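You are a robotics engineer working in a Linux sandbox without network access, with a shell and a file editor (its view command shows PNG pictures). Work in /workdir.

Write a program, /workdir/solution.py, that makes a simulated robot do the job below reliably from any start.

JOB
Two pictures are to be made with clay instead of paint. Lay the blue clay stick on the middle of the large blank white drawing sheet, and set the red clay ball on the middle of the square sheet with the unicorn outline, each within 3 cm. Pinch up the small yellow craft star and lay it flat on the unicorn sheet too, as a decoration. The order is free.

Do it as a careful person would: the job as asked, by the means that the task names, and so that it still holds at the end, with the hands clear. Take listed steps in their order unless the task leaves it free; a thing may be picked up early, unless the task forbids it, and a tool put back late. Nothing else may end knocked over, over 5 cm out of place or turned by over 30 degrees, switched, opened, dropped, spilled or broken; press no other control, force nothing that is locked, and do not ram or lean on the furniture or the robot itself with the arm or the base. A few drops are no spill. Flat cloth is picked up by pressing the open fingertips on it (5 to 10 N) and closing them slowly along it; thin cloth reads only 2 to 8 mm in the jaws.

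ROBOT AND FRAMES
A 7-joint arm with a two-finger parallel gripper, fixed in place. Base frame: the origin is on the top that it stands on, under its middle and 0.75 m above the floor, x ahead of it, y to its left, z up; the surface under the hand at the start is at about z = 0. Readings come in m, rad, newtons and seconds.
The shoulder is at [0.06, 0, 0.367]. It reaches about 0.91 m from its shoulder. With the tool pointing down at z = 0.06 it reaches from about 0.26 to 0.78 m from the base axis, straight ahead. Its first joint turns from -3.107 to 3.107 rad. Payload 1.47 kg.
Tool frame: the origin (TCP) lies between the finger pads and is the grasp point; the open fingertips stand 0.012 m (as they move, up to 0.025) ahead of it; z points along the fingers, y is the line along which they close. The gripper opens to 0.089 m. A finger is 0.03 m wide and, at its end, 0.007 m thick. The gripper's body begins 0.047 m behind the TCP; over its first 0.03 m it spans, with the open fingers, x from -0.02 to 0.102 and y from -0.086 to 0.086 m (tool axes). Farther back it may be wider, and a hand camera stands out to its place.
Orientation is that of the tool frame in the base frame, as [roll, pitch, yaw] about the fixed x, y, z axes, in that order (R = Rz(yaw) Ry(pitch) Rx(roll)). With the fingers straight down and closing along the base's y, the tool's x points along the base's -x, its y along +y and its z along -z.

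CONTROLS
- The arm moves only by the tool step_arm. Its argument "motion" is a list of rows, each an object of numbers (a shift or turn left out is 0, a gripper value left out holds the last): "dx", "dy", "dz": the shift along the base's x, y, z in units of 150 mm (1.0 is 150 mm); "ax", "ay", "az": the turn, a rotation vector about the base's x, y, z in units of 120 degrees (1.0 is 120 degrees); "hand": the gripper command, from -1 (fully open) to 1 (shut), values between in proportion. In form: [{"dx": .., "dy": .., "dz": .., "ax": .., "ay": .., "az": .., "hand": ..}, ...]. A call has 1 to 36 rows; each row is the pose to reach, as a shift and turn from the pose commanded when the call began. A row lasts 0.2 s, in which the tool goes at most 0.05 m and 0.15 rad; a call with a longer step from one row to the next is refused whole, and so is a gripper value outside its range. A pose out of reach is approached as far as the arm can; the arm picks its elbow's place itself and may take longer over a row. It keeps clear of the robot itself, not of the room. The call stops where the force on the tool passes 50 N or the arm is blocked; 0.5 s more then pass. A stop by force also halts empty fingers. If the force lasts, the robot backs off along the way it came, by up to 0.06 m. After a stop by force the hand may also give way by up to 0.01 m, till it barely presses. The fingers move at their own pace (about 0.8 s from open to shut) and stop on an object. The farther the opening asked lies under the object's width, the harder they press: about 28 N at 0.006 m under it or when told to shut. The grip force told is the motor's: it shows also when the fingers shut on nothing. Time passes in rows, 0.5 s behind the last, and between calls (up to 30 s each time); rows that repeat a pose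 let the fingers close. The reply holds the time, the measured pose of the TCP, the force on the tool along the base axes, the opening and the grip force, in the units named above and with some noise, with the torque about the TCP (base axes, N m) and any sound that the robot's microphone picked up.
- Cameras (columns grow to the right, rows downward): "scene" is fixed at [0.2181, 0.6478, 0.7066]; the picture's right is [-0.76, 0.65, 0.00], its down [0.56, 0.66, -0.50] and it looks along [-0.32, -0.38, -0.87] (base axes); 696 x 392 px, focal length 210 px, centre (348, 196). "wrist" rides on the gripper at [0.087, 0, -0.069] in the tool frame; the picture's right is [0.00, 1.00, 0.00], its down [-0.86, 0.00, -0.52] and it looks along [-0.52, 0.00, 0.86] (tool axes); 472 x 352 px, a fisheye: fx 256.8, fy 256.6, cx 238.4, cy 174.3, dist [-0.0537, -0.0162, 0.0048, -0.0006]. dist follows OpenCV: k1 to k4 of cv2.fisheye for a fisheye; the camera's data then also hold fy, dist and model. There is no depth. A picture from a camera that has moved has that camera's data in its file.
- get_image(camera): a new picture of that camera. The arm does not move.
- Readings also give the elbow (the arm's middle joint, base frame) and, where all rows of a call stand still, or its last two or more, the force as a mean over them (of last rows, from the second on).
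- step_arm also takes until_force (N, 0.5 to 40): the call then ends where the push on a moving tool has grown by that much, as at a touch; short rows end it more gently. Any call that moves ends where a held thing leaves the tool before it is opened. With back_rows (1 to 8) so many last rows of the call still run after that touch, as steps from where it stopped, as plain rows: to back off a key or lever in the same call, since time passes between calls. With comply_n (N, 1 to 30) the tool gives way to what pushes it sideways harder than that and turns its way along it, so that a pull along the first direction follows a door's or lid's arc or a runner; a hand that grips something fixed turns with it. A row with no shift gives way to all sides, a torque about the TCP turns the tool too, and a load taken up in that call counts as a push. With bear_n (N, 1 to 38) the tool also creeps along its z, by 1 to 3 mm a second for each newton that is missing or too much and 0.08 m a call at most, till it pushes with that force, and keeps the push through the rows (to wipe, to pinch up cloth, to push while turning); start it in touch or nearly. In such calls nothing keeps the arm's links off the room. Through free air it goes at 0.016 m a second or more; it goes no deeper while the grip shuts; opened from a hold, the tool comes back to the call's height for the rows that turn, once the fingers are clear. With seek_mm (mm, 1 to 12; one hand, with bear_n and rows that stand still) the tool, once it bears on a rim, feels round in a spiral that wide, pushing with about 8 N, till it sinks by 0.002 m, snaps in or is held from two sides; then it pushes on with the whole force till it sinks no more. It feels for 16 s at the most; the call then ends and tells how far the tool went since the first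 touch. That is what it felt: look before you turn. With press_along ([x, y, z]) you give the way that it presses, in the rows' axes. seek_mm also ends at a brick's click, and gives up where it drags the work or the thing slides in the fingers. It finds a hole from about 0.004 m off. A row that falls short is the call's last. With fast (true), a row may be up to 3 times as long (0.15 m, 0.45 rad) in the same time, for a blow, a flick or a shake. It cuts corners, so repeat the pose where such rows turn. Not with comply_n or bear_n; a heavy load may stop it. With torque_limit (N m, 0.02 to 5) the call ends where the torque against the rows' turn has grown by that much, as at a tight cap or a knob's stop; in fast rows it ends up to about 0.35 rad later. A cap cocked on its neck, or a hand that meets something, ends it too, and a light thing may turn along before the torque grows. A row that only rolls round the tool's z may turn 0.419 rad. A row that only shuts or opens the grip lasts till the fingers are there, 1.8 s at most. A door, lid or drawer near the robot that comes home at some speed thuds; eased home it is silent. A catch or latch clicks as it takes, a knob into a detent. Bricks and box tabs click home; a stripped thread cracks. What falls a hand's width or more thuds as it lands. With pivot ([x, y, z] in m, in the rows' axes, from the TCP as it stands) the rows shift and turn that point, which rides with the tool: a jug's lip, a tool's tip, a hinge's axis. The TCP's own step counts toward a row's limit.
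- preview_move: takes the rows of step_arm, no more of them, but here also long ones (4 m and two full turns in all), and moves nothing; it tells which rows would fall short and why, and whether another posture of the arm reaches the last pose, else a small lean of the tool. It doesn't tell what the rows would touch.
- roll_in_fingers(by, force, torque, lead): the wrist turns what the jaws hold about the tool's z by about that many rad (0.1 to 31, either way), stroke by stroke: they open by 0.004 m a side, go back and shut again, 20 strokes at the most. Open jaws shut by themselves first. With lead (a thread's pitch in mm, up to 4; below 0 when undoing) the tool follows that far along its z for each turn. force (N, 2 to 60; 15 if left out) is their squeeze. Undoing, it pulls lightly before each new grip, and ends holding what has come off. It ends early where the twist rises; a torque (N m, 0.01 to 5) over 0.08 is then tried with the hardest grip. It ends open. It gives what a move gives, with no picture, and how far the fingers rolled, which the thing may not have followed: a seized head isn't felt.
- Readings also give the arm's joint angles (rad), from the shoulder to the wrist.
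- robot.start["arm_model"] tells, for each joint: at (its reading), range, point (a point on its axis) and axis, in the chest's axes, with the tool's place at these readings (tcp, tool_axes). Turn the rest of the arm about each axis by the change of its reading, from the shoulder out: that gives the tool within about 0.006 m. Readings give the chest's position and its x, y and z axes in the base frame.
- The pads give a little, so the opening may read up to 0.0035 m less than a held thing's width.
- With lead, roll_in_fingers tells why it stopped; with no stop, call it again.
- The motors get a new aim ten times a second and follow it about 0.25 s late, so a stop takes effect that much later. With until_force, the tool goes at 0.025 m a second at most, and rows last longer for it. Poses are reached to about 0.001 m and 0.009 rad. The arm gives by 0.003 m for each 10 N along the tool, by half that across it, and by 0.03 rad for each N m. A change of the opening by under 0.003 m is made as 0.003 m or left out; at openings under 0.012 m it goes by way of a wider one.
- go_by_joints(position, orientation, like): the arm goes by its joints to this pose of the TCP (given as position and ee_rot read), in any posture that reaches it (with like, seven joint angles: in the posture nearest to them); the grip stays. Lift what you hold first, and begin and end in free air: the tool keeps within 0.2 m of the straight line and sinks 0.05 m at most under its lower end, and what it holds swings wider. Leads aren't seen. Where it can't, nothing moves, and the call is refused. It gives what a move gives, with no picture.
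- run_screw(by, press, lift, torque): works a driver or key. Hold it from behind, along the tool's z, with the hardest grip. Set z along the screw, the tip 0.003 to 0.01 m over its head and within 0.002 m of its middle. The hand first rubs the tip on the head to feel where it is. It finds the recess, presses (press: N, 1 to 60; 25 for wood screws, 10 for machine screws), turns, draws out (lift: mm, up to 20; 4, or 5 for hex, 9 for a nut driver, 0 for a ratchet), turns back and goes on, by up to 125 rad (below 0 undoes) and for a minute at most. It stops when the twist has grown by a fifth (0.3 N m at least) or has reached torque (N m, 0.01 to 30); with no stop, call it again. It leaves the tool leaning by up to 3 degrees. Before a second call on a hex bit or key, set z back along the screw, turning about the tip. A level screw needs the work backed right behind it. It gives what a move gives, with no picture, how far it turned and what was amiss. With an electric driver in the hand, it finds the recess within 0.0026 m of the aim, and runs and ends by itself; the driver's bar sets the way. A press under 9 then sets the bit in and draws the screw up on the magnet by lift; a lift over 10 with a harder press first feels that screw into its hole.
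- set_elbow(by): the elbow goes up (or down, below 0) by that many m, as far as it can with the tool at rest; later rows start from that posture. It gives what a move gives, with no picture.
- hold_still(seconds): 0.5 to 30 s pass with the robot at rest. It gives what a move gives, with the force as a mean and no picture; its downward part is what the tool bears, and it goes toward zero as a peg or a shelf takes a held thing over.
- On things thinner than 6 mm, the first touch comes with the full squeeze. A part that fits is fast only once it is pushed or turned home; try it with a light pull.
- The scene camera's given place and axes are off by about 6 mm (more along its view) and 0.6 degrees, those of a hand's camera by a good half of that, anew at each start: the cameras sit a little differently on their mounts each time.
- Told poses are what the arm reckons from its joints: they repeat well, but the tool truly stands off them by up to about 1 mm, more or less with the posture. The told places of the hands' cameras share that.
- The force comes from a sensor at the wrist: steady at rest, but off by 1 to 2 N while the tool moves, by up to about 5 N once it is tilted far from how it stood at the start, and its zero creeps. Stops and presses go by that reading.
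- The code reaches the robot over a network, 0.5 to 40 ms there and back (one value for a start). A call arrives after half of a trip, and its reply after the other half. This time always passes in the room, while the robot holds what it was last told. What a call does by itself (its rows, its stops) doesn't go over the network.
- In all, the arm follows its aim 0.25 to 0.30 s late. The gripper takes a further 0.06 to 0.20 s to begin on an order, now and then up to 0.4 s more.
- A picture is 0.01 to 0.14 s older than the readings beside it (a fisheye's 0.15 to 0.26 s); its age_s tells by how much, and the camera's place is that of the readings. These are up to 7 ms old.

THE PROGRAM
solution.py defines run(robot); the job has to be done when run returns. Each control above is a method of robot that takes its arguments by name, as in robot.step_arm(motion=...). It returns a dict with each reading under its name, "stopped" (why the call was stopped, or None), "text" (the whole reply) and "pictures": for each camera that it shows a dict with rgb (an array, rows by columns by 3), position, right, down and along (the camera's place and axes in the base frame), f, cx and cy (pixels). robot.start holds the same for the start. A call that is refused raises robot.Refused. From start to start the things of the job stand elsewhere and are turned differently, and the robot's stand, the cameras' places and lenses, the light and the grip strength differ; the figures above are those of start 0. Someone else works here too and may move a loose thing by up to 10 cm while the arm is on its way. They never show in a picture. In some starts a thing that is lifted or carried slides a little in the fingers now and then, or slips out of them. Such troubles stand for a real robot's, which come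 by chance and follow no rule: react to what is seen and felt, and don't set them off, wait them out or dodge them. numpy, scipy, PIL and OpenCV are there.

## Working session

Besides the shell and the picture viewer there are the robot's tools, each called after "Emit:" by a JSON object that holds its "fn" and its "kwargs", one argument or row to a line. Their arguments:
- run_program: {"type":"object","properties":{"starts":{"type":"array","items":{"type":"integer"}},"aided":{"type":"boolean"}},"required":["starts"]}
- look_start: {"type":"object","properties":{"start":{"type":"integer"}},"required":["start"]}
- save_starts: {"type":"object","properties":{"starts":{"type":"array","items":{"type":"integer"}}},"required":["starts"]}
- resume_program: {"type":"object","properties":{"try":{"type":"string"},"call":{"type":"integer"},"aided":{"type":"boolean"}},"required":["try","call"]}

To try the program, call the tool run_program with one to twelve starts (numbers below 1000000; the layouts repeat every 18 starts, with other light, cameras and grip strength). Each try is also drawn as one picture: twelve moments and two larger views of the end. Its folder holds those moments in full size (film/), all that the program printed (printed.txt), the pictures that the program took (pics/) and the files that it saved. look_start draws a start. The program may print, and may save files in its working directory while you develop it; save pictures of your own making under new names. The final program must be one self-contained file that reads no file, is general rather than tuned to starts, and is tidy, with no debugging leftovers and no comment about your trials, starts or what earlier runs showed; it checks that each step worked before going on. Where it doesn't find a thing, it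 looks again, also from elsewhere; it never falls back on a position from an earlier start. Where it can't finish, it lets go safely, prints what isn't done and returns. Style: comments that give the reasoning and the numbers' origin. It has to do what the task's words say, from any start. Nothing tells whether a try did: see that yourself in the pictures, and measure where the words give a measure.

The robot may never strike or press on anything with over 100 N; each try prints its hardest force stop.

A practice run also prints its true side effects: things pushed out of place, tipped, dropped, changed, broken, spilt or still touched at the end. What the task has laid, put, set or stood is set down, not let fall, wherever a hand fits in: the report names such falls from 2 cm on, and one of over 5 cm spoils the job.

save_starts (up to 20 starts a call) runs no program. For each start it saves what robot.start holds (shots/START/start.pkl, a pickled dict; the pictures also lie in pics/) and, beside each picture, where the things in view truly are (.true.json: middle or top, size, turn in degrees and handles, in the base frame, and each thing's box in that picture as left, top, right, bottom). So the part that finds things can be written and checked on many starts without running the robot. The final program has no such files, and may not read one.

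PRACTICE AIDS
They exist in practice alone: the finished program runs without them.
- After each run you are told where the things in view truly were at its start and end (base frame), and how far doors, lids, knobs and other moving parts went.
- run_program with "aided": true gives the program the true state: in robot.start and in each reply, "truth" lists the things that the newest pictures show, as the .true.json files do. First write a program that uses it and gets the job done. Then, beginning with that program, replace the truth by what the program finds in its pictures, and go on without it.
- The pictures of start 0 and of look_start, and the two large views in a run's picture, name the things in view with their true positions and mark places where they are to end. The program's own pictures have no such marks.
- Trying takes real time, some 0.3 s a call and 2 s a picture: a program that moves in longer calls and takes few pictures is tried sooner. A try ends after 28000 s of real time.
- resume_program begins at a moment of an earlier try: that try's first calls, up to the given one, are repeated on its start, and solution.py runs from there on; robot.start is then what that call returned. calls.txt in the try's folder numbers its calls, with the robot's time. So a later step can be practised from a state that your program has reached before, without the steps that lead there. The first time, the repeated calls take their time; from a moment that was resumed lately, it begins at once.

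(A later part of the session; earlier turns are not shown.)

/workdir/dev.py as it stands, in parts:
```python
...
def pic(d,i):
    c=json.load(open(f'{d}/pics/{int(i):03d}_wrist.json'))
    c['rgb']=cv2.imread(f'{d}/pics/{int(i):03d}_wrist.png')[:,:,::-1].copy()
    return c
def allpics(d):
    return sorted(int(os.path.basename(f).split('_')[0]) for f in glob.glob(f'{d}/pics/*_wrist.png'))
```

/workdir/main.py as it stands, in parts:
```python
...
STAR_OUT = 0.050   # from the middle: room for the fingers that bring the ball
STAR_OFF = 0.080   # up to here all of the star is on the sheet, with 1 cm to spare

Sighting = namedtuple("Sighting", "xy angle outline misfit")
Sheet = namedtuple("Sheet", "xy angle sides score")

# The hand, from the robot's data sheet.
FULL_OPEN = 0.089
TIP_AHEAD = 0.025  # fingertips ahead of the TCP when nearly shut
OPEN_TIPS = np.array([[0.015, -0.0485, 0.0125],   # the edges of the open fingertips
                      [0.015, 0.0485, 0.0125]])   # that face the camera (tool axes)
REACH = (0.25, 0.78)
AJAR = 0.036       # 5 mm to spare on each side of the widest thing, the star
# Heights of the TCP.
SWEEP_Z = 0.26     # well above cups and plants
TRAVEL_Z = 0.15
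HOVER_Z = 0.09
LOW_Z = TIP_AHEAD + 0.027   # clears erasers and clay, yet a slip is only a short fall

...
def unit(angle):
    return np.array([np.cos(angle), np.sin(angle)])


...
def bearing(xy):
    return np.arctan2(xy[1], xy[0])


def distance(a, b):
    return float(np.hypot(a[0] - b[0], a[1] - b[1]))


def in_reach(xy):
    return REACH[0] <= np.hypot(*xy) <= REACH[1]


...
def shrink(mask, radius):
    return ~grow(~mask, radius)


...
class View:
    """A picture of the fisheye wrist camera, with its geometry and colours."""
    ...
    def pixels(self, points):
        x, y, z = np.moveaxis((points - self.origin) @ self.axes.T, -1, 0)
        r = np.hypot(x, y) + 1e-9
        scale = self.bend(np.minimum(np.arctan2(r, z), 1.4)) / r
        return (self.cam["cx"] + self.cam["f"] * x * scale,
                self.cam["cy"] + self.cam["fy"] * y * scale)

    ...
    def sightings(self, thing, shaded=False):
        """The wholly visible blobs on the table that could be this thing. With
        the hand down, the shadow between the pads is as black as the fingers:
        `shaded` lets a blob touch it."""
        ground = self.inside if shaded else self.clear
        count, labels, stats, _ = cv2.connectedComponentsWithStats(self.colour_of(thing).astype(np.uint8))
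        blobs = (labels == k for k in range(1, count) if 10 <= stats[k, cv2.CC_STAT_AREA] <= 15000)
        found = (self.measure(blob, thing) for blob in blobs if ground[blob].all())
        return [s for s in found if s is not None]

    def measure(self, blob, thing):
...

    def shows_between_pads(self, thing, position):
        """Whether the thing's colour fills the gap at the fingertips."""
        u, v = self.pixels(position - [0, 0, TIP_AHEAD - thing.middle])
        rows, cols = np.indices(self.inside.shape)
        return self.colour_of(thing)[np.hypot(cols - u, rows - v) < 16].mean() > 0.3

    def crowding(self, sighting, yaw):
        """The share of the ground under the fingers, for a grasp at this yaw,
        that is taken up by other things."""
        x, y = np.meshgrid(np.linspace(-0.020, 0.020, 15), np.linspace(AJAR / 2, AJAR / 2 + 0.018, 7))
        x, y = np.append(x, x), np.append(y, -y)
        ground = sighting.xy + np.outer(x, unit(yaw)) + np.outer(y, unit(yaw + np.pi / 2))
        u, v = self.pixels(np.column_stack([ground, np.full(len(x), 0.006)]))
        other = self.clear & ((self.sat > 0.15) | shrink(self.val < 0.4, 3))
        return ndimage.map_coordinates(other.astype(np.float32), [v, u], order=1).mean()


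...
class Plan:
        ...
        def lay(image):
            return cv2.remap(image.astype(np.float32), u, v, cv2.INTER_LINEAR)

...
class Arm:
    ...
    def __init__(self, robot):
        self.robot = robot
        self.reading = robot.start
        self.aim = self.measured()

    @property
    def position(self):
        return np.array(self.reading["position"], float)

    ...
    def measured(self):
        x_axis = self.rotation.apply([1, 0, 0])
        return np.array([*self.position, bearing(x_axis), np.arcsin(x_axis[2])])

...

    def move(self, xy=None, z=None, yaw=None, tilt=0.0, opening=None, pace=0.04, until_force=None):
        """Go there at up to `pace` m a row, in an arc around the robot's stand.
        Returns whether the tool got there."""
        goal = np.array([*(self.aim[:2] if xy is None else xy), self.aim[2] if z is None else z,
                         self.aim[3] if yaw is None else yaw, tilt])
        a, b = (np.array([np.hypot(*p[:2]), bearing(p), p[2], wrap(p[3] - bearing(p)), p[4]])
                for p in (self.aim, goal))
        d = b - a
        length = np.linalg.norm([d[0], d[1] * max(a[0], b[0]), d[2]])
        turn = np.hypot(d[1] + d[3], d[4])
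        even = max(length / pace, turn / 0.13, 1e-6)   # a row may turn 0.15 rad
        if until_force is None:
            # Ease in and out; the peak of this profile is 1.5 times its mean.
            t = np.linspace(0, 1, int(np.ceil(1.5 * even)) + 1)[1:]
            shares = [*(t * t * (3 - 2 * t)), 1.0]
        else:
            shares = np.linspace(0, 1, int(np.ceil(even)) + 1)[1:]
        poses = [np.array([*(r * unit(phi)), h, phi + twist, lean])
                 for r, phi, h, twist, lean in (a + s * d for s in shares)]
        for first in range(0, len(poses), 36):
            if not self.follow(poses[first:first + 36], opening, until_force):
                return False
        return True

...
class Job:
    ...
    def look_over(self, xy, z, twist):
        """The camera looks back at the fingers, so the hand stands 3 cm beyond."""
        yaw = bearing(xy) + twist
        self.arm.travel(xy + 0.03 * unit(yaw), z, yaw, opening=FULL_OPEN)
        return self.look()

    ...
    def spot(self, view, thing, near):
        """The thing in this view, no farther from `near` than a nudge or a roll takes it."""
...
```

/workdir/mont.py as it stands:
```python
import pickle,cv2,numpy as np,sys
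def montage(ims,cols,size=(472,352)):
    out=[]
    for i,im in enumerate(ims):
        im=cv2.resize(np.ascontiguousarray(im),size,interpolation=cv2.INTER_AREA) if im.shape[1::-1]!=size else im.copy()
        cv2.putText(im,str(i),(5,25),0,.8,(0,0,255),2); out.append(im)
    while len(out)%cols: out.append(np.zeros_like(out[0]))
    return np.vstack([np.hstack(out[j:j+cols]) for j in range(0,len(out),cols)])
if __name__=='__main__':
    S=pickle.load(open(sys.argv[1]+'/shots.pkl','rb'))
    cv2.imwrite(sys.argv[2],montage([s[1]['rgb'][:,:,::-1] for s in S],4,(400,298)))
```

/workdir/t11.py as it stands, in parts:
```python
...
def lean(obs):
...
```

```bash
cd /workdir && sed -n 420,820p main.py
```

```text
            rows.append(dict(zip(("dx", "dy", "dz", "ax", "ay", "az"), map(float, values))))
            if opening is not None:
                rows[-1]["hand"] = self.hand(opening)
        guard = {} if until_force is None else {"until_force": until_force}
        self.reading = self.robot.step_arm(motion=rows, **guard)
        # Rows count from the commanded pose. That is the last aim, unless the
        # call was cut short or the tool is farther off than it may be.
        off = np.linalg.norm(self.position - poses[-1][:3])
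        askew = (self.rotation * tool_rotation(*poses[-1][3:]).inv()).magnitude()
        exact = not self.reading["stopped"] and off < 0.002 and askew < 0.02
        self.aim = poses[-1] if exact else self.measured()
        return off < 0.005 and askew < 0.08

    def travel(self, xy, z, yaw, tilt=0.0, opening=None):
        """With an empty hand: rise before a long way, and come down at its end."""
        if distance(xy, self.aim) > 0.06:
            if self.aim[2] < TRAVEL_Z - 0.01:
                self.move(z=TRAVEL_Z)
            if z < TRAVEL_Z:
                self.move(xy, TRAVEL_Z, yaw, tilt, opening)
        return self.move(xy, z, yaw, tilt, opening)

    def untwist(self):
        """With an empty hand: if the arm is wound up, go back to elbow up and
        a straight wrist, from where every yaw within 100 degrees is at hand."""
        q = self.reading["joint angles"]
        if abs(q[2]) < 1.2 and abs(q[4]) < 1.2 and abs(q[6]) < 2.2:
            return
        self.move(z=max(self.aim[2], SWEEP_Z + 0.04))   # the joint move may sag 5 cm
        phi = bearing(self.aim)
        try:
            self.reading = self.robot.go_by_joints(
                position=[*map(float, 0.48 * unit(phi)), float(self.aim[2])],
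                orientation=[float(a) for a in tool_rotation(phi).as_euler("xyz")],
                like=[float(phi), 0.0, 0.0, 2.2, 0.0, 1.0, 0.0])
        except self.robot.Refused:
            # Unwind the last joint by rolling: it counts clockwise from above.
            start = self.aim.copy()
            for part in (0.5, 1.0):
                turns = np.linspace(part - 0.5, part, 15)[1:] * q[6]
                self.follow([start + [0, 0, 0, t, 0] for t in turns], None, None)
        self.aim = self.measured()

    def grip(self, *openings):
        self.reading = self.robot.step_arm(motion=[{"hand": self.hand(w)} for w in openings])

    def pause(self, seconds):
        self.reading = self.robot.hold_still(seconds=seconds)

    def touch_down(self):
        """Sink till the fingertips, or what they hold, meet something. Returns
        whether that is the table. 2 N is about the sensor's error in motion,
        so a stop in mid-air is tried once more."""
        for _ in range(2):
            self.move(z=TIP_AHEAD - 0.005, pace=0.003, until_force=2.0)
            if self.position[2] < TIP_AHEAD + 0.003:
                return True
        return False


# -------------------------------------------------------------------- the job

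class Job:
    def __init__(self, robot):
        self.robot = robot
        self.arm = Arm(robot)
        self.mount_errors = []
        self.survey = []       # the views of the latest sweep
        self.last_seen = {}    # thing or paper: where it was last
        self.laid = set()      # things that the hand itself has set down
        self.done = set()      # things that the latest look found in place
        self.loaded = False

    # ---- looking

    def look(self):
        picture = self.robot.get_image(camera="wrist")["pictures"]["wrist"]
        known = self.mount_errors or [np.zeros(3)]
        view = View(picture, np.median(known, axis=0))
        if self.arm.reading["grip_width"] > FULL_OPEN - 0.001:
            error = view.mount_error(self.arm.position, self.arm.rotation.as_matrix())
            if error is not None:
                self.mount_errors.append(error)
                view.origin = view.told + np.median(self.mount_errors, axis=0) @ view.axes
        return view

    def look_over(self, xy, z, twist):
        """The camera looks back at the fingers, so the hand stands 3 cm beyond."""
        yaw = bearing(xy) + twist
        self.arm.travel(xy + 0.03 * unit(yaw), z, yaw, opening=FULL_OPEN)
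        return self.look()

    def sweep(self, radius, bearings):
        """Views from high up; the tilt lets them reach to the arm's limit."""
        self.arm.untwist()
        if self.arm.aim[2] < SWEEP_Z - 0.01:
            self.arm.move(z=SWEEP_Z)
        places = np.radians(bearings)
        if abs(places[-1] - bearing(self.arm.aim)) < abs(places[0] - bearing(self.arm.aim)):
            places = places[::-1]
        self.survey = []
        for phi in places:
            self.arm.move(radius * unit(phi), SWEEP_Z, phi, tilt=0.3, opening=FULL_OPEN)
            self.survey.append(self.look())

    def leads(self, target):
        """Places worth a close look: where the target was last, what the
        latest sweep suggests, then what new sweeps suggest."""
        if target in self.last_seen:
            yield self.last_seen[target]
        for sweep in (None,) * bool(self.survey) + SWEEPS:
            if sweep:
                self.sweep(*sweep)
            if isinstance(target, Paper):
                plan = Plan((0, 0), REACH[1] + 0.15, 0.004)
                for view in self.survey:
                    plan.add(view)
                # Burnt-out views leave only a blank space to go by: score 0.
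                places = [s.xy for s in plan.fit(target, 5, 0.12) if s.score > -0.2]
            else:
                seen = [s for view in self.survey for s in view.sightings(target)]
                places = [s.xy for s in sorted(seen, key=lambda s: s.misfit)]
            tried = []
            for xy in filter(in_reach, places):
                if len(tried) < 3 and all(distance(xy, other) > 0.05 for other in tried):
                    tried.append(xy)
                    yield xy

    def spot(self, view, thing, near):
        """The thing in this view, no farther from `near` than a nudge or a roll takes it."""
        seen = [s for s in view.sightings(thing) if distance(s.xy, near) < 0.2]
        if not seen:
            return None
        best = min(seen, key=lambda s: s.misfit + distance(s.xy, near) / 0.1)
        self.last_seen[thing] = best.xy
        return best

    def find_thing(self, thing):
        for xy in self.leads(thing):
            for twist in (0.0, 1.2, -1.2):
                sighting = self.spot(self.look_over(xy, TRAVEL_Z, twist), thing, xy)
                if sighting:
                    return sighting
        return None

    def find_sheet(self, paper):
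        for xy in self.leads(paper):
            sheet, views = self.inspect(paper, xy)
            if sheet:
                self.last_seen[paper] = sheet.xy
                return sheet, views
        return None, []

    def inspect(self, paper, xy):
        """Add views from round about till all four edges show and no other
        place comes close. Lower views hold more white, so the camera exposes
        them less, and the hand's shadow helps against burning out too."""
        self.arm.untwist()
        plan, views = Plan(xy, 0.34, 0.002), []
        for z, twist in ((TRAVEL_Z, 0.7), (TRAVEL_Z, -0.7), (0.10, -1.4), (0.10, 0.0),
                         (0.10, 1.4), (0.10, 0.7), (0.10, -0.7), (0.12, 0.0)):
            views.append(self.look_over(xy, z, twist))
            plan.add(views[-1])
            if len(views) < 2:
                continue
            sheet, rival = plan.fit(paper, 2, 0.025)
            lead = sheet.score - rival.score
            print("DEBUG sheet", paper.name, len(views), sheet.xy.round(3), sheet.sides.round(2), round(sheet.score, 2), round(lead, 2), paper.printed and plan.has_figure(sheet))
            if sheet.score < 0 or not in_reach(sheet.xy):
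                return None, views
            if paper.printed and not plan.has_figure(sheet):
                if len(views) > 2:
                    return None, views
                continue
            if sheet.sides.min() > 0.15 and lead > 0.3:
                return sheet, views
            xy = sheet.xy
        # Three clear sides also fix a sheet of known size.
        return (sheet if np.sort(sheet.sides)[1] > 0.15 and lead > 0.15 else None), views

    # ---- picking up

    def grasp_yaw(self, view, thing, sighting):
        """The stick is taken across its width, the star with two points on
        one pad and one on the other, the ball any way. Of these yaws, take
        one with free ground under the fingers and little twist in the wrist."""
        step, first = {STICK: (np.pi, sighting.angle),
                       STAR: (np.pi / 5, sighting.angle + np.pi / 2),
                       BALL: (np.pi / 12, bearing(sighting.xy))}[thing]
        ahead = bearing(sighting.xy)
        yaws = [yaw for yaw in first + np.arange(0, 2 * np.pi - 1e-6, step) if abs(wrap(yaw - ahead)) < 1.75]
        return min(yaws, key=lambda yaw: 20 * view.crowding(sighting, yaw) + abs(wrap(yaw - ahead)))

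    def straddle(self, thing, sighting):
        """Bring the fingertips to the table on both sides of the thing, looking
        at each stage, since it may be moved meanwhile. Returns the last
        sighting, or None if the thing has to be found anew."""
        arm = self.arm
        yaw, z = bearing(sighting.xy), HOVER_Z
        for _ in range(8):
            if not in_reach(sighting.xy):
                return None
            aimed = sighting.xy
            arm.travel(aimed, z, yaw, opening=AJAR)
            view = self.look()
            sighting = self.spot(view, thing, aimed)
            if sighting is None:
                return None
            shift = distance(sighting.xy, aimed)
            if z == LOW_Z and shift < 0.004:
                break
            # Come low only over a thing that has stayed where it was.
            z = LOW_Z if shift < 0.015 else HOVER_Z
            yaw = self.grasp_yaw(view, thing, sighting)
        else:
            return None
        arm.move(sighting.xy, TIP_AHEAD + 0.022)
        if not arm.touch_down():
            return None
        seen = self.look().sightings(thing, shaded=True)
        print("DEBUG down", thing.name, arm.position, [(s.xy - arm.position[:2]).round(4) for s in seen])
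        return next((s for s in seen if distance(s.xy, arm.position) < 0.007), None)

    def close_on_clay(self, thing, sighting):
        """Asked for 1 mm less than a thing's width, the jaws press with 20 N and
        flatten clay. So feel for the width in 0.5 mm steps till they press
        with 1.2 N, some six times the stick's weight. Each step goes by way of
        a wider opening, as the jaws make no change under 3 mm."""
        self.arm.move(z=self.arm.position[2] + 0.0015)   # the tips come out as they close
        width = np.ptp(sighting.outline @ unit(self.arm.aim[3] + np.pi / 2))
        for opening in np.arange(max(width, thing.width) + 0.0015, 0.6 * thing.width, -0.0005):
            self.arm.grip(opening + 0.004, opening)
            if self.arm.reading["grip_force"] > 1.0:
                self.arm.pause(1.0)   # clay yields a little at first
                print("DEBUG grip", round(width, 4), round(opening, 4), self.arm.reading["grip_width"], self.arm.reading["grip_force"])
                if self.arm.reading["grip_force"] > 1.2:
                    return True
        return False

    def close_on_star(self):
        """Its points are only about 1 mm thick, so the tips stay on the table.
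        They stop near 24 mm on the star and go on to the 20 mm asked without it."""
        self.arm.grip(0.029, 0.020)
        print("DEBUG star", self.arm.reading["grip_width"], self.arm.reading["grip_force"], self.arm.reading["force"])
        return self.arm.reading["grip_force"] > 5 and self.arm.reading["grip_width"] > 0.021

    def holds(self, thing):
        """The grip force tells, but a light one may fade: then look."""
        if self.arm.reading["grip_force"] > 0.8:
            return True
        return thing.clay and self.look().shows_between_pads(thing, self.arm.position)

    # ---- setting down

    def let_go(self):
        """Open only once the hand is down, then rise straight up."""
        down = self.arm.touch_down()
        self.arm.move(z=self.arm.position[2] + 0.001)   # tips that press would drag the paper
        self.arm.grip(AJAR)
        self.loaded = False
        self.arm.move(z=HOVER_Z, pace=0.02)
        return down

    def goal(self, thing, sheet):
        """The middle, or for the star a place beside it: the nearest one that
        the ball is not lying on."""
        if thing is not STAR:
            return sheet.xy
        places = [sheet.xy + STAR_OUT * unit(sheet.angle + k * np.pi / 4) for k in range(8)]
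        ball = self.last_seen.get(BALL)
        free = [p for p in places if ball is None or distance(p, ball) > 0.045]
        return min(free, key=lambda p: distance(p, self.arm.position))

    def bring(self, thing, sighting, sheet):
        """One try at taking the thing to its place. Returns whether it was set down."""
        arm = self.arm
        sighting = self.straddle(thing, sighting)
        if sighting is None:
            print(f"The {thing.name} is not where the hand went; looking again.")
            arm.move(z=max(arm.aim[2], HOVER_Z), pace=0.02)
            return False
        self.loaded = True
        if not (self.close_on_clay(thing, sighting) if thing.clay else self.close_on_star()):
            print(f"No hold on the {thing.name}; trying again.")
            self.let_go()
            return False

        goal = self.goal(thing, sheet)
        yaw = bearing(goal) + wrap(arm.aim[3] - bearing(arm.aim))
        for stage in (dict(z=LOW_Z, pace=0.01), dict(xy=goal, z=LOW_Z, yaw=yaw, pace=0.03)):
            arrived = arm.move(**stage)
            print("DEBUG carry", arrived, arm.reading["stopped"], arm.reading["grip_width"], arm.reading["grip_force"], arm.reading["joint angles"])
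            self.last_seen[thing] = arm.position[:2]
            if not self.holds(thing):
                print(f"The {thing.name} slipped out; looking for it.")
                self.loaded = False
                arm.move(z=HOVER_Z)
                return False
            if not arrived and not arm.move(**stage):
                print(f"The hand was held up with the {thing.name}; setting it down.")
                self.let_go()
                return False
        self.arm.touch_down()
        held = self.holds(thing)
        print("DEBUG set", arm.position, arm.reading["force"], arm.reading["grip_force"], arm.reading["stopped"])
        return self.let_go() and held

    # ---- the whole

    def in_place(self, thing, sighting, sheet):
        off = distance(sighting.xy, sheet.xy)
        if thing is STAR:   # the ball needs the middle
            return thing in self.laid and 0.03 < off < STAR_OFF
        return thing in self.laid and off < CLAY_OFF

    def attend(self, paper, things):
        """Look the sheet over and bring what is not in place. Returns whether all was."""
        self.done -= set(things)
        sheet, views = self.find_sheet(paper)
        if sheet is None:
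            print(f"The {paper.name} was not found.")
            return False
        for thing in things:
            for view in views:
                sighting = self.spot(view, thing, self.last_seen.get(thing, sheet.xy))
                if sighting and self.in_place(thing, sighting, sheet):
                    self.done.add(thing)
                elif sighting:
                    self.done.discard(thing)
        missing = [thing for thing in things if thing not in self.done]
        for thing in missing:
            self.deliver(thing, sheet)
        return not missing

    def deliver(self, thing, sheet):
        for _ in range(6):
            self.arm.untwist()
            sighting = self.find_thing(thing)
            if sighting is None:
                print(f"The {thing.name} was not found.")
                return
            if self.in_place(thing, sighting, sheet):
                return
            self.laid.discard(thing)
            if self.bring(thing, sighting, sheet):
                self.laid.add(thing)

    def work(self):
        """A round with nothing to put right ends the work."""
        self.sweep(*SWEEPS[0])
        for _ in range(5):
            if all([self.attend(paper, things) for paper, things in JOB]):
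                return

    def withdraw(self):
        if self.loaded:
            self.let_go()
        self.arm.move(z=max(self.arm.aim[2], 0.20))


def run(robot):
    job = Job(robot)
    for step in (job.work, job.withdraw):
        try:
            step()
        except robot.Refused as refusal:
            print(f"The robot refused a call: {refusal}")
    for paper, things in JOB:
        for thing in things:
            if thing in job.done:
                print(f"Done: the {thing.name} is on the {paper.name}.")
            else:
                print(f"Not done: the {thing.name} was not seen in place on the {paper.name}.")
```

```bash
cd /workdir && cat exp_lib.py exp_a.py dev.py m.py t10.py; ls runs | tail -40
```

```text
def truth(job):
    r = job.robot.get_image(camera="wrist")
    out = []
    for t in r["truth"]:
        if t["name"] in ("craft star", "unicorn outline sheet") and t["centre"][1] > -0.1:
            out.append((t["name"][:7], t["centre"]) + ((t.get("tilt"), t.get("yaw"), t.get("foot_top_z")) if "star" in t["name"] else ()))
    return out


def say(job, what):
    r = job.arm.reading
    print(what, r["position"], "F", r["force"], "w", r["grip_width"], r["grip_force"], (r["stopped"] or "")[:50], truth(job))


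def lean_of(view, s):
    C, o = np.cov(s.outline.T), (s.xy - view.origin[:2]) / view.origin[2]
    def miss(g):
        A = np.eye(2) + np.outer(o, g)
        M = A @ (np.eye(2) - np.outer(g, g) / (1 + g @ g)) @ A.T
        return (M / np.trace(M) - C / np.trace(C)).ravel()
    g = least_squares(miss, np.zeros(2)).x
    return np.arctan(np.linalg.norm(g)), bearing(-g)


def see(job, xy, yaw, z):
    job.arm.travel(xy, z, yaw, opening=AJAR)
    v = job.look(); s = job.spot(v, STAR, xy)
    t, d = lean_of(v, s)
    print("   seen", s.xy.round(4), round(np.degrees(t)), round(np.degrees(d)), "rel", round(np.degrees(wrap(d - bearing(s.xy)))))
    return s, t, d


def run(robot):
    job = Job(robot); arm = job.arm
    job.look()
    say(job, "begin")
    xy = np.array([0.40, 0.275])
    s, t, d = see(job, xy, bearing(xy), LOW_Z)
    s = job.straddle(STAR, s)
    arm.move(z=arm.position[2] + 0.001)
    arm.grip(0.032); arm.grip(0.027); arm.grip(0.0232)
    say(job, "gripped")
    goal = np.array([0.37, 0.312])
    turn = wrap(bearing(goal) + np.pi / 2 - d)
    arm.move(z=LOW_Z, pace=0.01)
    arm.move(goal, LOW_Z, arm.aim[3] + turn, pace=0.015)
    job.let_go()
    say(job, "turned")
    s, t, d = see(job, goal, bearing(goal) - np.pi / 2, LOW_Z)
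    s, t, d = see(job, s.xy, d + np.pi, LOW_Z)
    yaw = d + np.pi
    lo, hi = np.radians(-25), np.radians(65)
    arm.move(s.xy + 0.007 * unit(yaw), LOW_Z, yaw, tilt=lo)
    arm.move(z=0.022, tilt=lo, pace=0.003, until_force=2.0)
    say(job, "down")
    arm.move(z=arm.position[2] + 0.001, tilt=lo)
    arm.grip(0.029, 0.022)
    say(job, "gripped")
    arm.move(z=0.05, tilt=lo, pace=0.01)
    arm.move(tilt=hi)
    say(job, "pitched"); print(arm.reading["joint angles"], arm.reading["elbow"])
    arm.move(z=0.018, tilt=hi, pace=0.003, until_force=2.0)
    say(job, "down")
    arm.move(z=arm.position[2] + 0.001, tilt=hi)
    arm.grip(AJAR)
    say(job, "open")
    arm.move(z=0.07, tilt=hi, pace=0.02)
    arm.move(z=HOVER_Z)
    say(job, "end"); print(arm.reading["joint angles"])
import json,cv2,numpy as np,glob,os
import main as S
def pic(d,i):
    c=json.load(open(f'{d}/pics/{int(i):03d}_wrist.json'))
    c['rgb']=cv2.imread(f'{d}/pics/{int(i):03d}_wrist.png')[:,:,::-1].copy()
    return c
def allpics(d):
    return sorted(int(os.path.basename(f).split('_')[0]) for f in glob.glob(f'{d}/pics/*_wrist.png'))
import sys,cv2,glob
from mont import montage
d=sys.argv[1]; ids=sys.argv[2:]
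ims=[cv2.imread(f'{d}/pics/{int(i):03d}_wrist.png') for i in ids]
cv2.imwrite('viz/m.png',montage(ims,3))
import sys
from dev import *
from mont import montage
d=sys.argv[1]; a,b=int(sys.argv[2]),int(sys.argv[3])
ims=[]
for i in allpics(d):
    if not a<=i<=b: continue
    c=pic(d,i); v=S.View(c,np.zeros(3))
    m=v.colour_of(S.STAR)&v.inside
    n,lab,st,ce=cv2.connectedComponentsWithStats(m.astype(np.uint8))
    ks=[k for k in range(1,n) if 30<st[k,4]<3000]
    if not ks: continue
    k=min(ks,key=lambda k:np.hypot(ce[k,0]-238,ce[k,1]-190))
    u,w=map(int,ce[k]); u=min(max(u,45),426); w=min(max(w,45),306)
    im=cv2.resize(c['rgb'][w-45:w+45,u-45:u+45,::-1],(300,300),interpolation=cv2.INTER_CUBIC)
    cv2.putText(im,f"{i} z{c['position'][2]-0.069:.3f} n{len(v.sightings(S.STAR,True))}",(40,25),0,.6,(0,0,0),2)
    ims.append(im)
cv2.imwrite(sys.argv[4],montage(ims[:20],5,(300,300)))
002_start1
002_start10
002_start13
003_start0
004_start0
005_start1
005_start10
005_start12
005_start13
005_start3
005_start8
006_start1
006_start3
008_start0
008_start1
008_start4
009_start0
009_start1
009_start4
010_start10
010_start2
010_start3
010_start5
010_start6
010_start7
010_start8
010_start9
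011_start9
012_start9
013_start7
014_start7
015_start6
016_start9
017_start7
018_start5
```

```bash
cd /workdir && ls shots | tr '\n' ' '; ls shots/5 shots/5/pics; python3 - <<'E'
import json,glob
f=glob.glob('shots/5/**/*scene*.true.json',recursive=True)[0]
d=json.load(open(f))
for t in (d if isinstance(d,list) else d.get('things',d)): print(t)
E
cat runs/010_start5/printed.txt | tail -30; ls runs/010_start5
```

```text
0 1 10 100 101 102 103 104 105 106 107 108 109 11 110 111 112 113 114 115 116 117 118 119 12 13 14 15 16 17 2 3 4 5 6 7 8 9 shots/5:
pics
start.pkl

shots/5/pics:
000_scene.json
000_scene.png
000_scene.true.json
000_wrist.json
000_wrist.png
000_wrist.true.json
{'name': 'clay stick', 'centre': [0.247, 0.502, 0.005], 'corners': [[0.277, 0.522, 0.005], [0.262, 0.535, 0.005], [0.218, 0.482, 0.005], [0.232, 0.469, 0.005]], 'top_z': 0.009, 'box': [301, 325, 319, 361]}
{'name': 'drawing sheet', 'centre': [0.064, 0.616, 0.0], 'corners': [[0.245, 0.602, 0.0], [0.016, 0.791, 0.0], [-0.118, 0.629, 0.0], [0.111, 0.44, 0.0]], 'top_z': 0.0, 'own_corners': [[0.111, 0.44, 0.0], [0.245, 0.602, 0.0], [0.016, 0.791, 0.0], [-0.118, 0.629, 0.0]], 'lies_open': 1.0, 'box': [328, 294, 471, 392]}
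{'name': 'clay ball', 'centre': [0.473, 0.276, 0.008], 'corners': [[0.481, 0.281, 0.006], [0.469, 0.284, 0.006], [0.465, 0.271, 0.006], [0.478, 0.268, 0.011]], 'top_z': 0.017, 'box': [193, 291, 201, 299]}
{'name': 'unicorn outline sheet', 'centre': [0.332, 0.347, 0.0], 'corners': [[0.48, 0.354, 0.0], [0.324, 0.495, 0.0], [0.184, 0.339, 0.001], [0.34, 0.198, 0.0]], 'top_z': 0.001, 'own_corners': [[0.184, 0.339, 0.001], [0.34, 0.198, 0.0], [0.48, 0.354, 0.0], [0.324, 0.495, 0.0]], 'lies_open': 1.0, 'box': [198, 251, 311, 356]}
{'name': 'craft star', 'centre': [0.46, 0.09, 0.003], 'size': [0.026, 0.024, 0.006], 'yaw': 104.0, 'tilt': 0, 'foot_top_z': [0.0, 0.006], 'box': [191, 232, 200, 239]}
{'name': 'pencil tin lid', 'centre': [0.468, -0.112, 0.017], 'handles': [[0.428, -0.152, 0.018]], 'moves': 'turns', 'axis': [-0.71, 0.71, 0.0], 'pivot': [0.509, -0.071, 0.017], 'now': -0.0, 'shut_open': [0.0, 115.0], 'box': [148, 168, 220, 208]}
{'name': 'pencil tin', 'centre': [0.47, -0.109, 0.008], 'size': [0.196, 0.105, 0.016], 'yaw': -45.0, 'tilt': 0, 'foot_top_z': [0.0, 0.016], 'box': [151, 185, 219, 209]}
{'name': 'small rolling pin', 'centre': [0.369, -0.183, 0.015], 'size': [0.2, 0.03, 0.03], 'yaw': -42.0, 'tilt': 6, 'foot_top_z': [-0.001, 0.031], 'box': [188, 157, 238, 172]}
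{'name': 'eraser', 'centre': [0.622, 0.014, 0.006], 'size': [0.045, 0.02, 0.012], 'yaw': -45.0, 'tilt': 0, 'foot_top_z': [0.0, 0.012], 'box': [125, 230, 143, 241]}
{'name': 'rubber stamp', 'centre': [0.629, -0.233, 0.039], 'size': [0.062, 0.03, 0.078], 'yaw': -35.0, 'tilt': 0, 'foot_top_z': [0.0, 0.078], 'box': [116, 163, 144, 184]}
{'name': 'clay ball', 'centre': [0.255, -0.168, 0.012], 'corners': [[0.26, -0.16, 0.011], [0.247, -0.164, 0.01], [0.251, -0.176, 0.012], [0.264, -0.173, 0.014]], 'top_z': 0.019}
{'name': 'sharpener switch', 'centre': [0.43, -0.386, 0.102], 'moves': 'slides', 'axis': [0.63, -0.78, 0.0], 'now': 0.0, 'shut_open': [0.0, 0.012]}
{'name': 'clay ball', 'centre': [0.231, -0.189, 0.013], 'corners': [[0.239, -0.184, 0.015], [0.224, -0.184, 0.015], [0.225, -0.196, 0.014], [0.239, -0.195, 0.012]], 'top_z': 0.021}
{'name': 'craft star', 'centre': [0.541, -0.304, 0.007], 'size': [0.026, 0.024, 0.006], 'yaw': 29.0, 'tilt': 0, 'foot_top_z': [0.004, 0.01]}
{'name': 'modelling board', 'centre': [0.283, -0.262, 0.003], 'size': [0.22, 0.15, 0.005], 'yaw': -43.0, 'tilt': 0, 'foot_top_z': [0.0, 0.005], 'box': [199, 130, 267, 166]}
{'name': 'craft star', 'centre': [0.516, -0.328, 0.007], 'size': [0.026, 0.024, 0.006], 'yaw': 66.0, 'tilt': 0, 'foot_top_z': [0.004, 0.01]}
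DEBUG sheet drawing sheet 2 [0.064 0.618] [0.86 0.32 0.53 0.85] 2.45 0.84 False
DEBUG down blue clay stick [0.2477 0.5022 0.0245] [array([-0.0005,  0.0003])]
DEBUG grip 0.0205 0.019 0.0195 2.0
DEBUG carry True None 0.0195 2.6 [0.859, 0.728, 0.354, 1.937, -0.452, 0.552, 0.651]
DEBUG carry True None 0.0195 2.0 [1.23, 0.955, 0.419, 1.525, -0.503, 0.771, 0.642]
DEBUG set [0.0632 0.6174 0.0262] [-0.1, 0.3, 0.6] 2.1 stopped in row 11: the force on the tool changed by as much as was asked; the commanded pose now lies on the row's line, as far along as the tool got
DEBUG sheet unicorn sheet 2 [0.332 0.348] [0.78 0.99 0.99 0.99] 3.15 1.16 True
DEBUG down yellow craft star [0.4958 0.1707 0.0246] [array([0.0002, 0.0001])]
DEBUG star 0.0243 17.1 [-0.3, -0.3, 2.7]
DEBUG carry True None 0.0243 18.4 [0.195, 0.552, 0.155, 2.225, -0.22, 0.377, -0.052]
DEBUG carry False stopped in row 8: the held thing left the tool; the commanded pose is now the measured one 0.0144 0.1 [0.438, 0.518, 0.208, 2.302, -0.311, 0.344, 0.052]
The yellow craft star slipped out; looking for it.
DEBUG down yellow craft star [0.4    0.2753 0.0255] [array([ 0.0011, -0.0002])]
DEBUG star 0.0248 18.6 [-0.6, 0.4, 2.5]
DEBUG carry True None 0.0248 18.3 [0.501, 0.496, 0.148, 2.337, -0.223, 0.321, 0.412]
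DEBUG carry True None 0.0248 18.4 [0.595, 0.504, 0.164, 2.327, -0.257, 0.326, 0.45]
DEBUG set [0.3702 0.3153 0.0264] [0.4, 0.2, 0.1] 18.2 stopped in row 11: the force on the tool changed by as much as was asked; the commanded pose now lies on the row's line, as far along as the tool got
DEBUG down red clay ball [0.4746 0.2775 0.0246] [array([0.0002, 0.0002])]
DEBUG grip 0.0185 0.018 0.0179 0.7
DEBUG grip 0.0185 0.0175 0.0179 1.9
DEBUG carry True None 0.0179 1.5 [0.435, 0.613, 0.143, 2.103, -0.211, 0.436, 0.204]
DEBUG carry True None 0.0179 1.7 [0.67, 0.506, 0.199, 2.323, -0.304, 0.333, 0.323]
DEBUG set [0.3327 0.3479 0.0261] [-0.1, 0.2, 0.2] 1.4 stopped in row 11: the force on the tool changed by as much as was asked; the commanded pose now lies on the row's line, as far along as the tool got
DEBUG sheet drawing sheet 2 [0.064 0.618] [0.87 0.26 0.51 0.86] 2.34 1.07 False
DEBUG sheet unicorn sheet 2 [0.336 0.344] [0.77 0.97 0.99 0.99] 3.14 1.14 True
Done: the blue clay stick is on the drawing sheet.
Done: the yellow craft star is on the unicorn sheet.
Done: the red clay ball is on the unicorn sheet.
calls.txt
film
film.png
pics
printed.txt
solution.py
```

```bash
cd /workdir && cat > lay.py <<'E'
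import json,glob,cv2,numpy as np
from mont import montage
ims=[]
for s in range(18):
    th={}
    for f in glob.glob(f'shots/{s}/pics/*.true.json'):
        for t in json.load(open(f)):
            th[(t['name'],tuple(t['centre']))]=t
    im=np.full((400,400,3),255,np.uint8)
    P=lambda p:(int(250-p[1]*280),int(260-p[0]*280))
    cv2.circle(im,P((0,0)),int(.1*280),(0,0,0),1); cv2.circle(im,P((0,0)),int(.78*280),(200,200,200),1)
    for t in th.values():
        c=t['centre']
        if 'corners' in t: pts=[P(p) for p in t['corners']]; h=t['top_z']
        elif 'size' in t:
            a=np.radians(t.get('yaw',0)); u=np.array([np.cos(a),np.sin(a)]); v=np.array([-u[1],u[0]])
            pts=[P(np.array(c[:2])+i*u*t['size'][0]/2+j*v*t['size'][1]/2) for i,j in((1,1),(1,-1),(-1,-1),(-1,1))]; h=t['foot_top_z'][1]
        else: continue
        col=(0,0,255) if h>0.05 else (0,140,255) if h>0.012 else (150,150,150)
        if 'unicorn' in t['name']: col=(255,0,255)
        if 'drawing sheet' in t['name']: col=(255,0,0)
        if 'star' in t['name']: col=(0,180,0)
        cv2.polylines(im,[np.array(pts)],True,col,1)
    cv2.putText(im,str(s),(5,20),0,.6,(0,0,0),1)
    ims.append(im)
cv2.imwrite('viz/lay.png',montage(ims[:12],4,(400,400)))
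E
python3 lay.py
```

```text
Traceback (most recent call last):
  File "/workdir/lay.py", line 8, in <module>
    th[(t['name'],tuple(t['centre']))]=t
        ~^^^^^^^^
TypeError: string indices must be integers, not 'str'
```

View /workdir/viz/lay.png

```text
The path /workdir/viz/lay.png does not exist. Please provide a valid path.
```

```bash
cd /workdir && sed -i "s/for t in json.load(open(f)):/for t in json.load(open(f))['things']:/" lay.py && python3 lay.py
```

```text
(no output)
```

View /workdir/viz/lay.png

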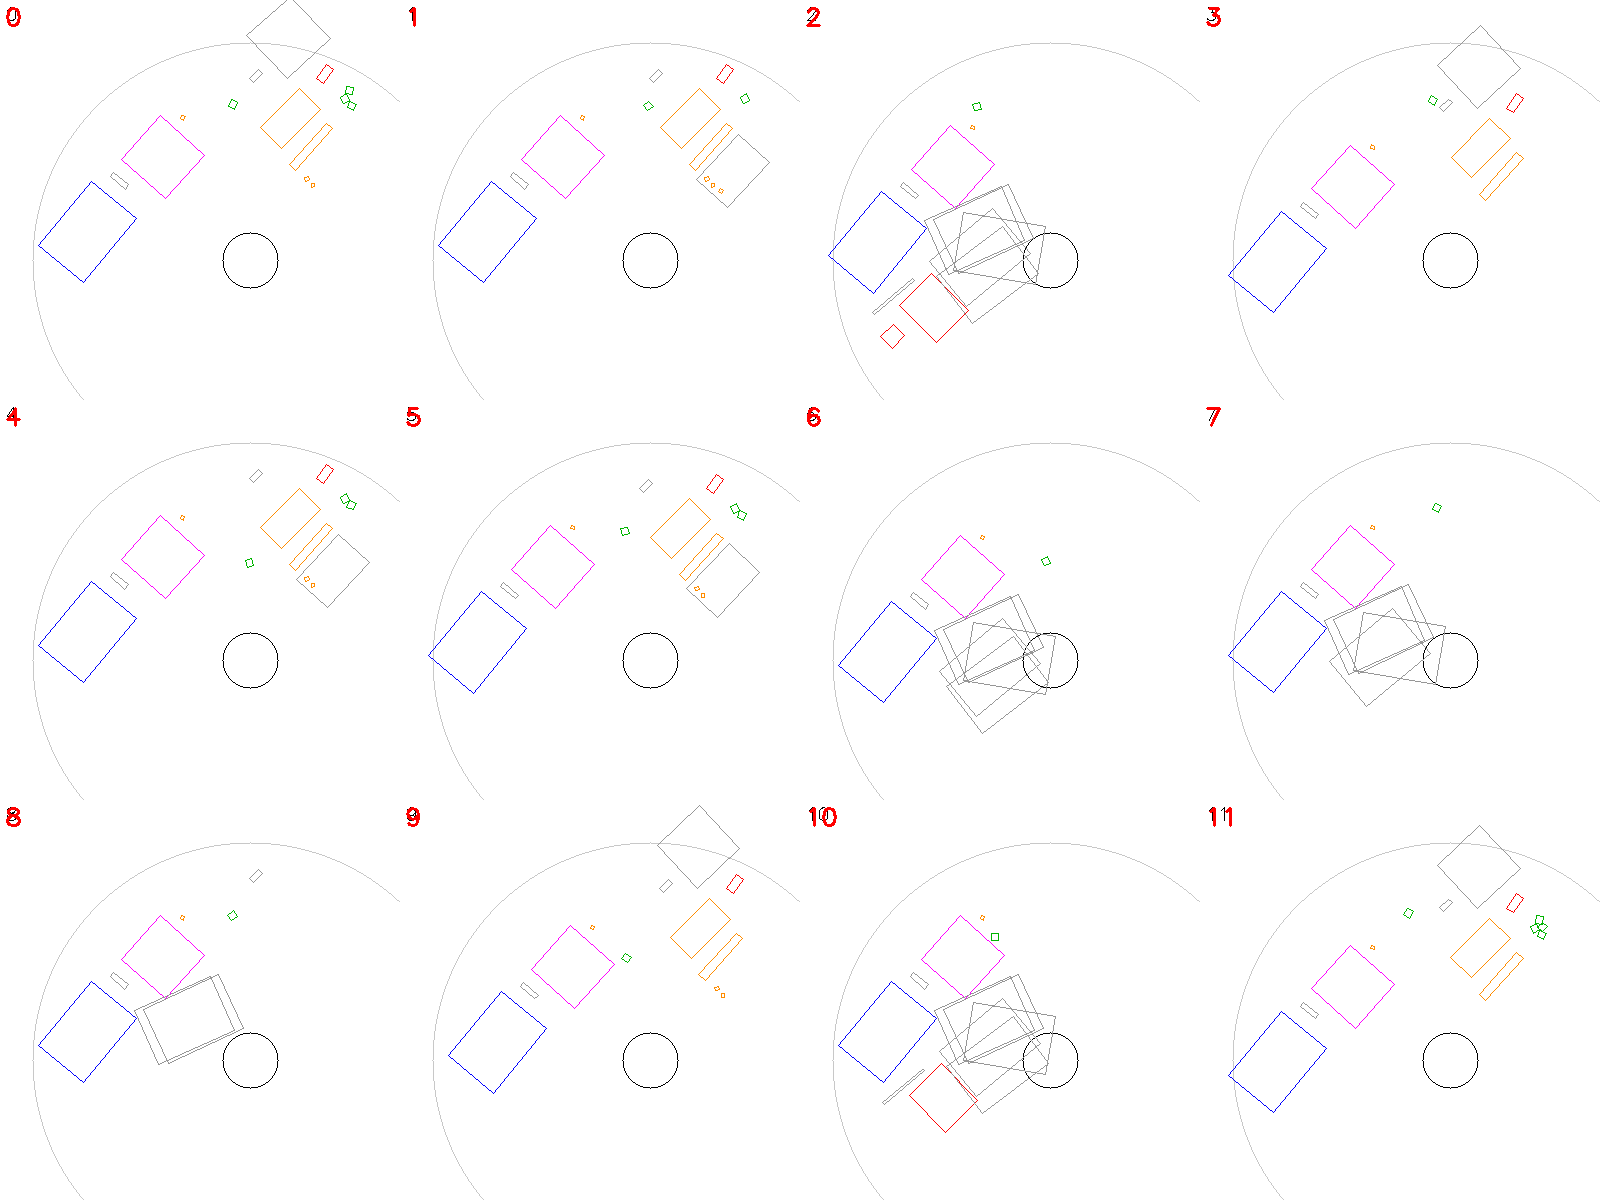

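```bash
cd /workdir && cp main.py main_v2.py && cat > t12.py <<'E'
from dev import *
import collections
for d in sorted(glob.glob('runs/010_*')+glob.glob('runs/009_*')):
    cl=collections.defaultdict(list)
    for i in allpics(d):
        c=pic(d,i)
        if c['position'][2]<0.15: continue
        v=S.View(c,np.zeros(3))
        for th in (S.STICK,S.BALL,S.STAR):
            for s in v.sightings(th):
                for k in cl:
                    if k[0]==th.name and S.distance(k[1],s.xy)<0.02: break
                else: k=(th.name,tuple(s.xy.round(2)))
                cl[k].append(round(float(s.misfit),1))
    print(d, '; '.join(f"{k[0].split()[-1]} {k[1][0]},{k[1][1]} {min(m)}-{max(m)}" for k,m in sorted(cl.items())))
E
python3 t12.py
```

```text
runs/009_start0 stick 0.09,0.59 0.2-0.3; stick 0.29,0.47 0.2-0.9; ball 0.37,0.32 0.2-0.3; ball 0.49,0.25 0.6-1.0; ball 0.5,0.23 0.2-0.6; star 0.4,0.28 0.2-0.3; star 0.55,0.05 0.2-0.6; star 0.55,0.07 1.1-1.3
runs/009_start1 stick 0.09,0.58 0.2-0.3; stick 0.29,0.47 0.2-0.9; ball 0.37,0.31 0.3-0.4; ball 0.49,0.25 0.8-0.9; ball 0.51,0.23 0.2-0.7; ball 0.58,-0.35 2.3-2.7; star 0.4,0.28 0.2-0.3; star 0.54,0.02 1.3-1.3; star 0.55,-0.0 0.2-0.6; star 0.63,-0.04 0.2-0.3
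runs/009_start4 stick 0.1,0.58 0.2-0.3; stick 0.28,0.47 0.2-0.9; stick 0.64,-0.47 2.9-2.9; ball 0.37,0.31 0.3-0.3; ball 0.5,0.24 0.3-0.8; ball 0.57,-0.36 1.4-2.7; star 0.24,-0.27 2.9-2.9; star 0.35,0.0 0.3-0.6; star 0.37,0.26 0.3-0.4
runs/010_start10 stick 0.1,0.58 0.2-0.3; stick 0.28,0.47 0.2-0.8; ball 0.37,0.31 0.2-0.2; ball 0.51,0.25 0.2-0.7; star 0.41,0.28 0.2-0.3; star 0.44,0.2 0.1-0.9
runs/010_start2 stick 0.06,0.62 0.2-0.3; stick 0.25,0.5 0.2-0.6; ball -0.37,0.25 2.6-2.6; ball 0.33,0.35 0.3-0.3; ball 0.47,0.28 0.3-0.9; star -0.41,0.32 1.8-1.8; star 0.37,0.32 0.3-0.4; star 0.55,0.26 0.3-1.0
runs/010_start3 stick -0.01,0.62 0.3-0.9; stick 0.17,0.51 0.3-0.7; ball -0.42,0.31 3.2-3.2; ball 0.26,0.34 0.3-0.4; ball 0.4,0.28 0.3-1.0; ball 0.48,-0.34 2.4-2.4; star 0.3,0.31 0.3-0.5; star 0.57,0.06 0.3-1.0
runs/010_start5 stick 0.06,0.62 0.2-0.2; stick 0.25,0.5 0.2-0.9; ball 0.33,0.35 0.3-0.4; ball 0.47,0.28 0.2-0.9; ball 0.54,-0.33 2.1-2.5; star -0.4,0.33 2.0-2.0; star 0.37,0.32 0.2-0.5; star 0.4,0.28 0.2-0.2; star 0.45,0.09 0.3-1.1; star 0.5,0.17 0.3-0.3
runs/010_start6 stick 0.02,0.59 0.2-0.3; stick 0.21,0.46 0.2-0.9; ball 0.3,0.32 0.2-0.2; ball 0.43,0.23 0.2-0.5; ball 0.44,0.25 0.2-1.4; star 0.17,-0.26 2.4-2.8; star 0.3,0.27 0.3-0.4; star 0.35,0.01 0.2-0.6; star 0.36,0.1 0.2-0.2
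runs/010_start7 stick 0.06,0.62 0.3-0.6; stick 0.25,0.5 0.3-0.9; ball 0.17,0.71 3.0-3.0; ball 0.34,0.35 0.2-0.3; ball 0.46,0.29 0.2-0.8; ball 0.48,0.27 0.2-0.6; ball 0.55,-0.32 2.6-2.6; star 0.37,0.32 0.3-0.4; star 0.53,0.06 0.6-1.5; star 0.55,0.05 0.2-0.3
runs/010_start8 stick 0.1,0.58 0.3-0.3; stick 0.29,0.46 0.3-0.8; ball 0.37,0.31 0.3-0.4; ball 0.5,0.24 0.2-1.2; star 0.41,0.28 0.3-0.4; star 0.51,0.07 0.2-1.1; star 0.56,0.12 0.2-0.2
runs/010_start9 stick 0.07,0.55 0.3-0.7; stick 0.24,0.44 0.3-0.5; stick 0.26,0.42 0.3-0.7; ball -0.33,0.22 2.9-3.0; ball -0.01,-0.13 1.3-1.9; ball 0.01,-0.12 1.5-2.3; ball 0.17,-0.15 1.2-2.3; ball 0.34,0.28 0.2-1.0; ball 0.36,0.25 0.2-0.8; ball 0.43,0.03 0.2-0.8; ball 0.43,0.07 0.5-1.1; ball 0.44,0.05 0.2-0.9; ball 0.46,0.22 1.0-1.4; ball 0.47,0.2 0.2-1.2; ball 0.55,-0.4 1.7-2.3; star -0.4,0.26 1.8-1.8; star -0.33,0.25 3.0-3.1; star 0.07,-0.41 2.0-2.0; star 0.17,-0.14 2.5-2.5; star 0.18,-0.29 1.8-2.5; star 0.21,-0.3 2.3-2.6; star 0.22,-0.22 2.5-2.5; star 0.36,0.08 0.2-0.6; star 0.36,0.11 1.0-1.0; star 0.36,0.18 0.2-0.3; star 0.4,-0.04 0.3-0.6; star 0.42,-0.02 0.2-0.4
```

```bash
cd /workdir && python3 - <<'E'
s=open('main.py').read()
def rep(a,b):
    global s
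    assert s.count(a)==1,(s.count(a),a)
    s=s.replace(a,b)

rep('''STAR_OFF = 0.080   # up to here all of the star is on the sheet, with 1 cm to spare
''','''STAR_OFF = 0.080   # up to here all of the star is on the sheet, with 1 cm to spare
# The star is a low pyramid. Face down it rests on its peak and two points,
# about 17 degrees off the level; a near look tells that within 3 degrees.
FLAT = np.radians(10)
''')
rep('''SWEEP_Z = 0.26     # well above cups and plants
TRAVEL_Z = 0.15
HOVER_Z''','''SWEEP_Z = 0.26
SAFE_Z = 0.22      # the fingertips clear cups and small plants
SHEET_Z = 0.15
HOVER_Z''')
rep('''    return REACH[0] <= np.hypot(*xy) <= REACH[1]
''','''    """Within the arm's reach, and on the part of the table that the sweeps show."""
    return REACH[0] <= np.hypot(*xy) <= REACH[1] and abs(bearing(xy)) < np.radians(112)
''')
rep('''        found = (self.measure(blob, thing) for blob in blobs if ground[blob].all())
        return [s for s in found if s is not None]
''','''        found = (self.measure(blob, thing) for blob in blobs if ground[blob].all())
        return [s for s in found if s is not None and (shaded or s.misfit < 1.7)]
''')
rep('''    def shows_between_pads(self''','''    def lean(self, sighting):
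        """The star's tilt and the direction of its low side. Lying flat it has
        the same spread every way; tilted, it is foreshortened, and its high
        side is thrown away from the camera."""
        spread = np.cov(sighting.outline.T)
        slant = (sighting.xy - self.origin[:2]) / self.origin[2]

        def miss(slope):
            thrown = np.eye(2) + np.outer(slant, slope)
            model = thrown @ (np.eye(2) - np.outer(slope, slope) / (1 + slope @ slope)) @ thrown.T
            return (model / np.trace(model) - spread / np.trace(spread)).ravel()

        slope = least_squares(miss, np.zeros(2)).x
        return np.arctan(np.linalg.norm(slope)), bearing(-slope)

    def shows_between_pads(self''')
rep('''    def crowding(self, sighting, yaw):
        """The share of the ground under the fingers, for a grasp at this yaw,
        that is taken up by other things."""
        x, y = np.meshgrid(np.linspace(-0.020, 0.020, 15), np.linspace(AJAR / 2, AJAR / 2 + 0.018, 7))
        x, y = np.append(x, x), np.append(y, -y)
        ground = sighting.xy + np.outer(x, unit(yaw)) + np.outer(y, unit(yaw + np.pi / 2))
        u, v = self.pixels(np.column_stack([ground, np.full(len(x), 0.006)]))
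        other = self.clear & ((self.sat > 0.15) | shrink(self.val < 0.4, 3))
        return ndimage.map_coordinates(other.astype(np.float32), [v, u], order=1).mean()
''','''    def crowding(self, xy, yaw, along, across):
        """The share of the ground that other things take up, in two strips on
        both sides of xy: `along` and `across` are their spans in tool axes."""
        x, y = np.meshgrid(np.linspace(*along, 25), np.linspace(*across, 13))
        x, y = np.append(x, x), np.append(y, -y)
        ground = xy + np.outer(x, unit(yaw)) + np.outer(y, unit(yaw + np.pi / 2))
        u, v = self.pixels(np.column_stack([ground, np.full(len(x), 0.006)]))
        other = self.clear & ((self.sat > 0.15) | shrink(self.val < 0.4, 3))
        return ndimage.map_coordinates(other.astype(np.float32), [v, u], order=1).mean()
''')
rep('''        self.reading = robot.start
        self.aim = self.measured()
''','''        self.reading = robot.start
        self.aim = self.measured()
        self.tilt = 0.0
''')
rep('''    def move(self, xy=None, z=None, yaw=None, tilt=0.0, opening=None, pace=0.04, until_force=None):
        """Go there at up to `pace` m a row, in an arc around the robot's stand.
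        Returns whether the tool got there."""
        goal = np.array([*(self.aim[:2] if xy is None else xy), self.aim[2] if z is None else z,
                         self.aim[3] if yaw is None else yaw, tilt])
''','''    def move(self, xy=None, z=None, yaw=None, tilt=None, opening=None, pace=0.04, until_force=None):
        """Go there at up to `pace` m a row, in an arc around the robot's stand;
        what is left out stays as it is. Returns whether the tool got there."""
        self.tilt = self.tilt if tilt is None else tilt
        goal = np.array([*(self.aim[:2] if xy is None else xy), self.aim[2] if z is None else z,
                         self.aim[3] if yaw is None else yaw, self.tilt])
''')
rep('''        """With an empty hand: rise before a long way, and come down at its end."""
        if distance(xy, self.aim) > 0.06:
            if self.aim[2] < TRAVEL_Z - 0.01:
                self.move(z=TRAVEL_Z)
            if z < TRAVEL_Z:
                self.move(xy, TRAVEL_Z, yaw, tilt, opening)
''','''        """With an empty hand: rise before a long way, and come down at its end."""
        if distance(xy, self.aim) > 0.08:
            if self.aim[2] < SAFE_Z - 0.01:
                self.move(z=SAFE_Z)
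            if z < SAFE_Z:
                self.move(xy, SAFE_Z, yaw, tilt, opening)
''')
rep('''        self.aim = self.measured()

    def grip(''','''        self.aim, self.tilt = self.measured(), 0.0

    def grip(''')
rep('''        for _ in range(2):
            self.move(z=TIP_AHEAD - 0.005, pace=0.003, until_force=2.0)
            if self.position[2] < TIP_AHEAD + 0.003:
                return True
''','''        table = TIP_AHEAD * np.cos(self.tilt) + FINGER_WIDTH / 2 * abs(np.sin(self.tilt))
        for _ in range(2):
            self.move(z=table - 0.005, pace=0.003, until_force=2.0)
            if self.position[2] < table + 0.003:
                return True
''')
rep('''TIP_AHEAD = 0.025  # fingertips ahead of the TCP when nearly shut
''','''FINGER_WIDTH = 0.030
TIP_AHEAD = 0.025  # fingertips ahead of the TCP when nearly shut
''')
rep("sighting = self.spot(self.look_over(xy, TRAVEL_Z, twist), thing, xy)","sighting = self.spot(self.look_over(xy, SAFE_Z, twist), thing, xy)")
rep("((TRAVEL_Z, 0.7), (TRAVEL_Z, -0.7),","((SHEET_Z, 0.7), (SHEET_Z, -0.7),")
open('main.py','w').write(s)
E
grep -n "TRAVEL_Z" main.py; grep -n "picking up" main.py
```

```text
624:    # ---- picking up
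```

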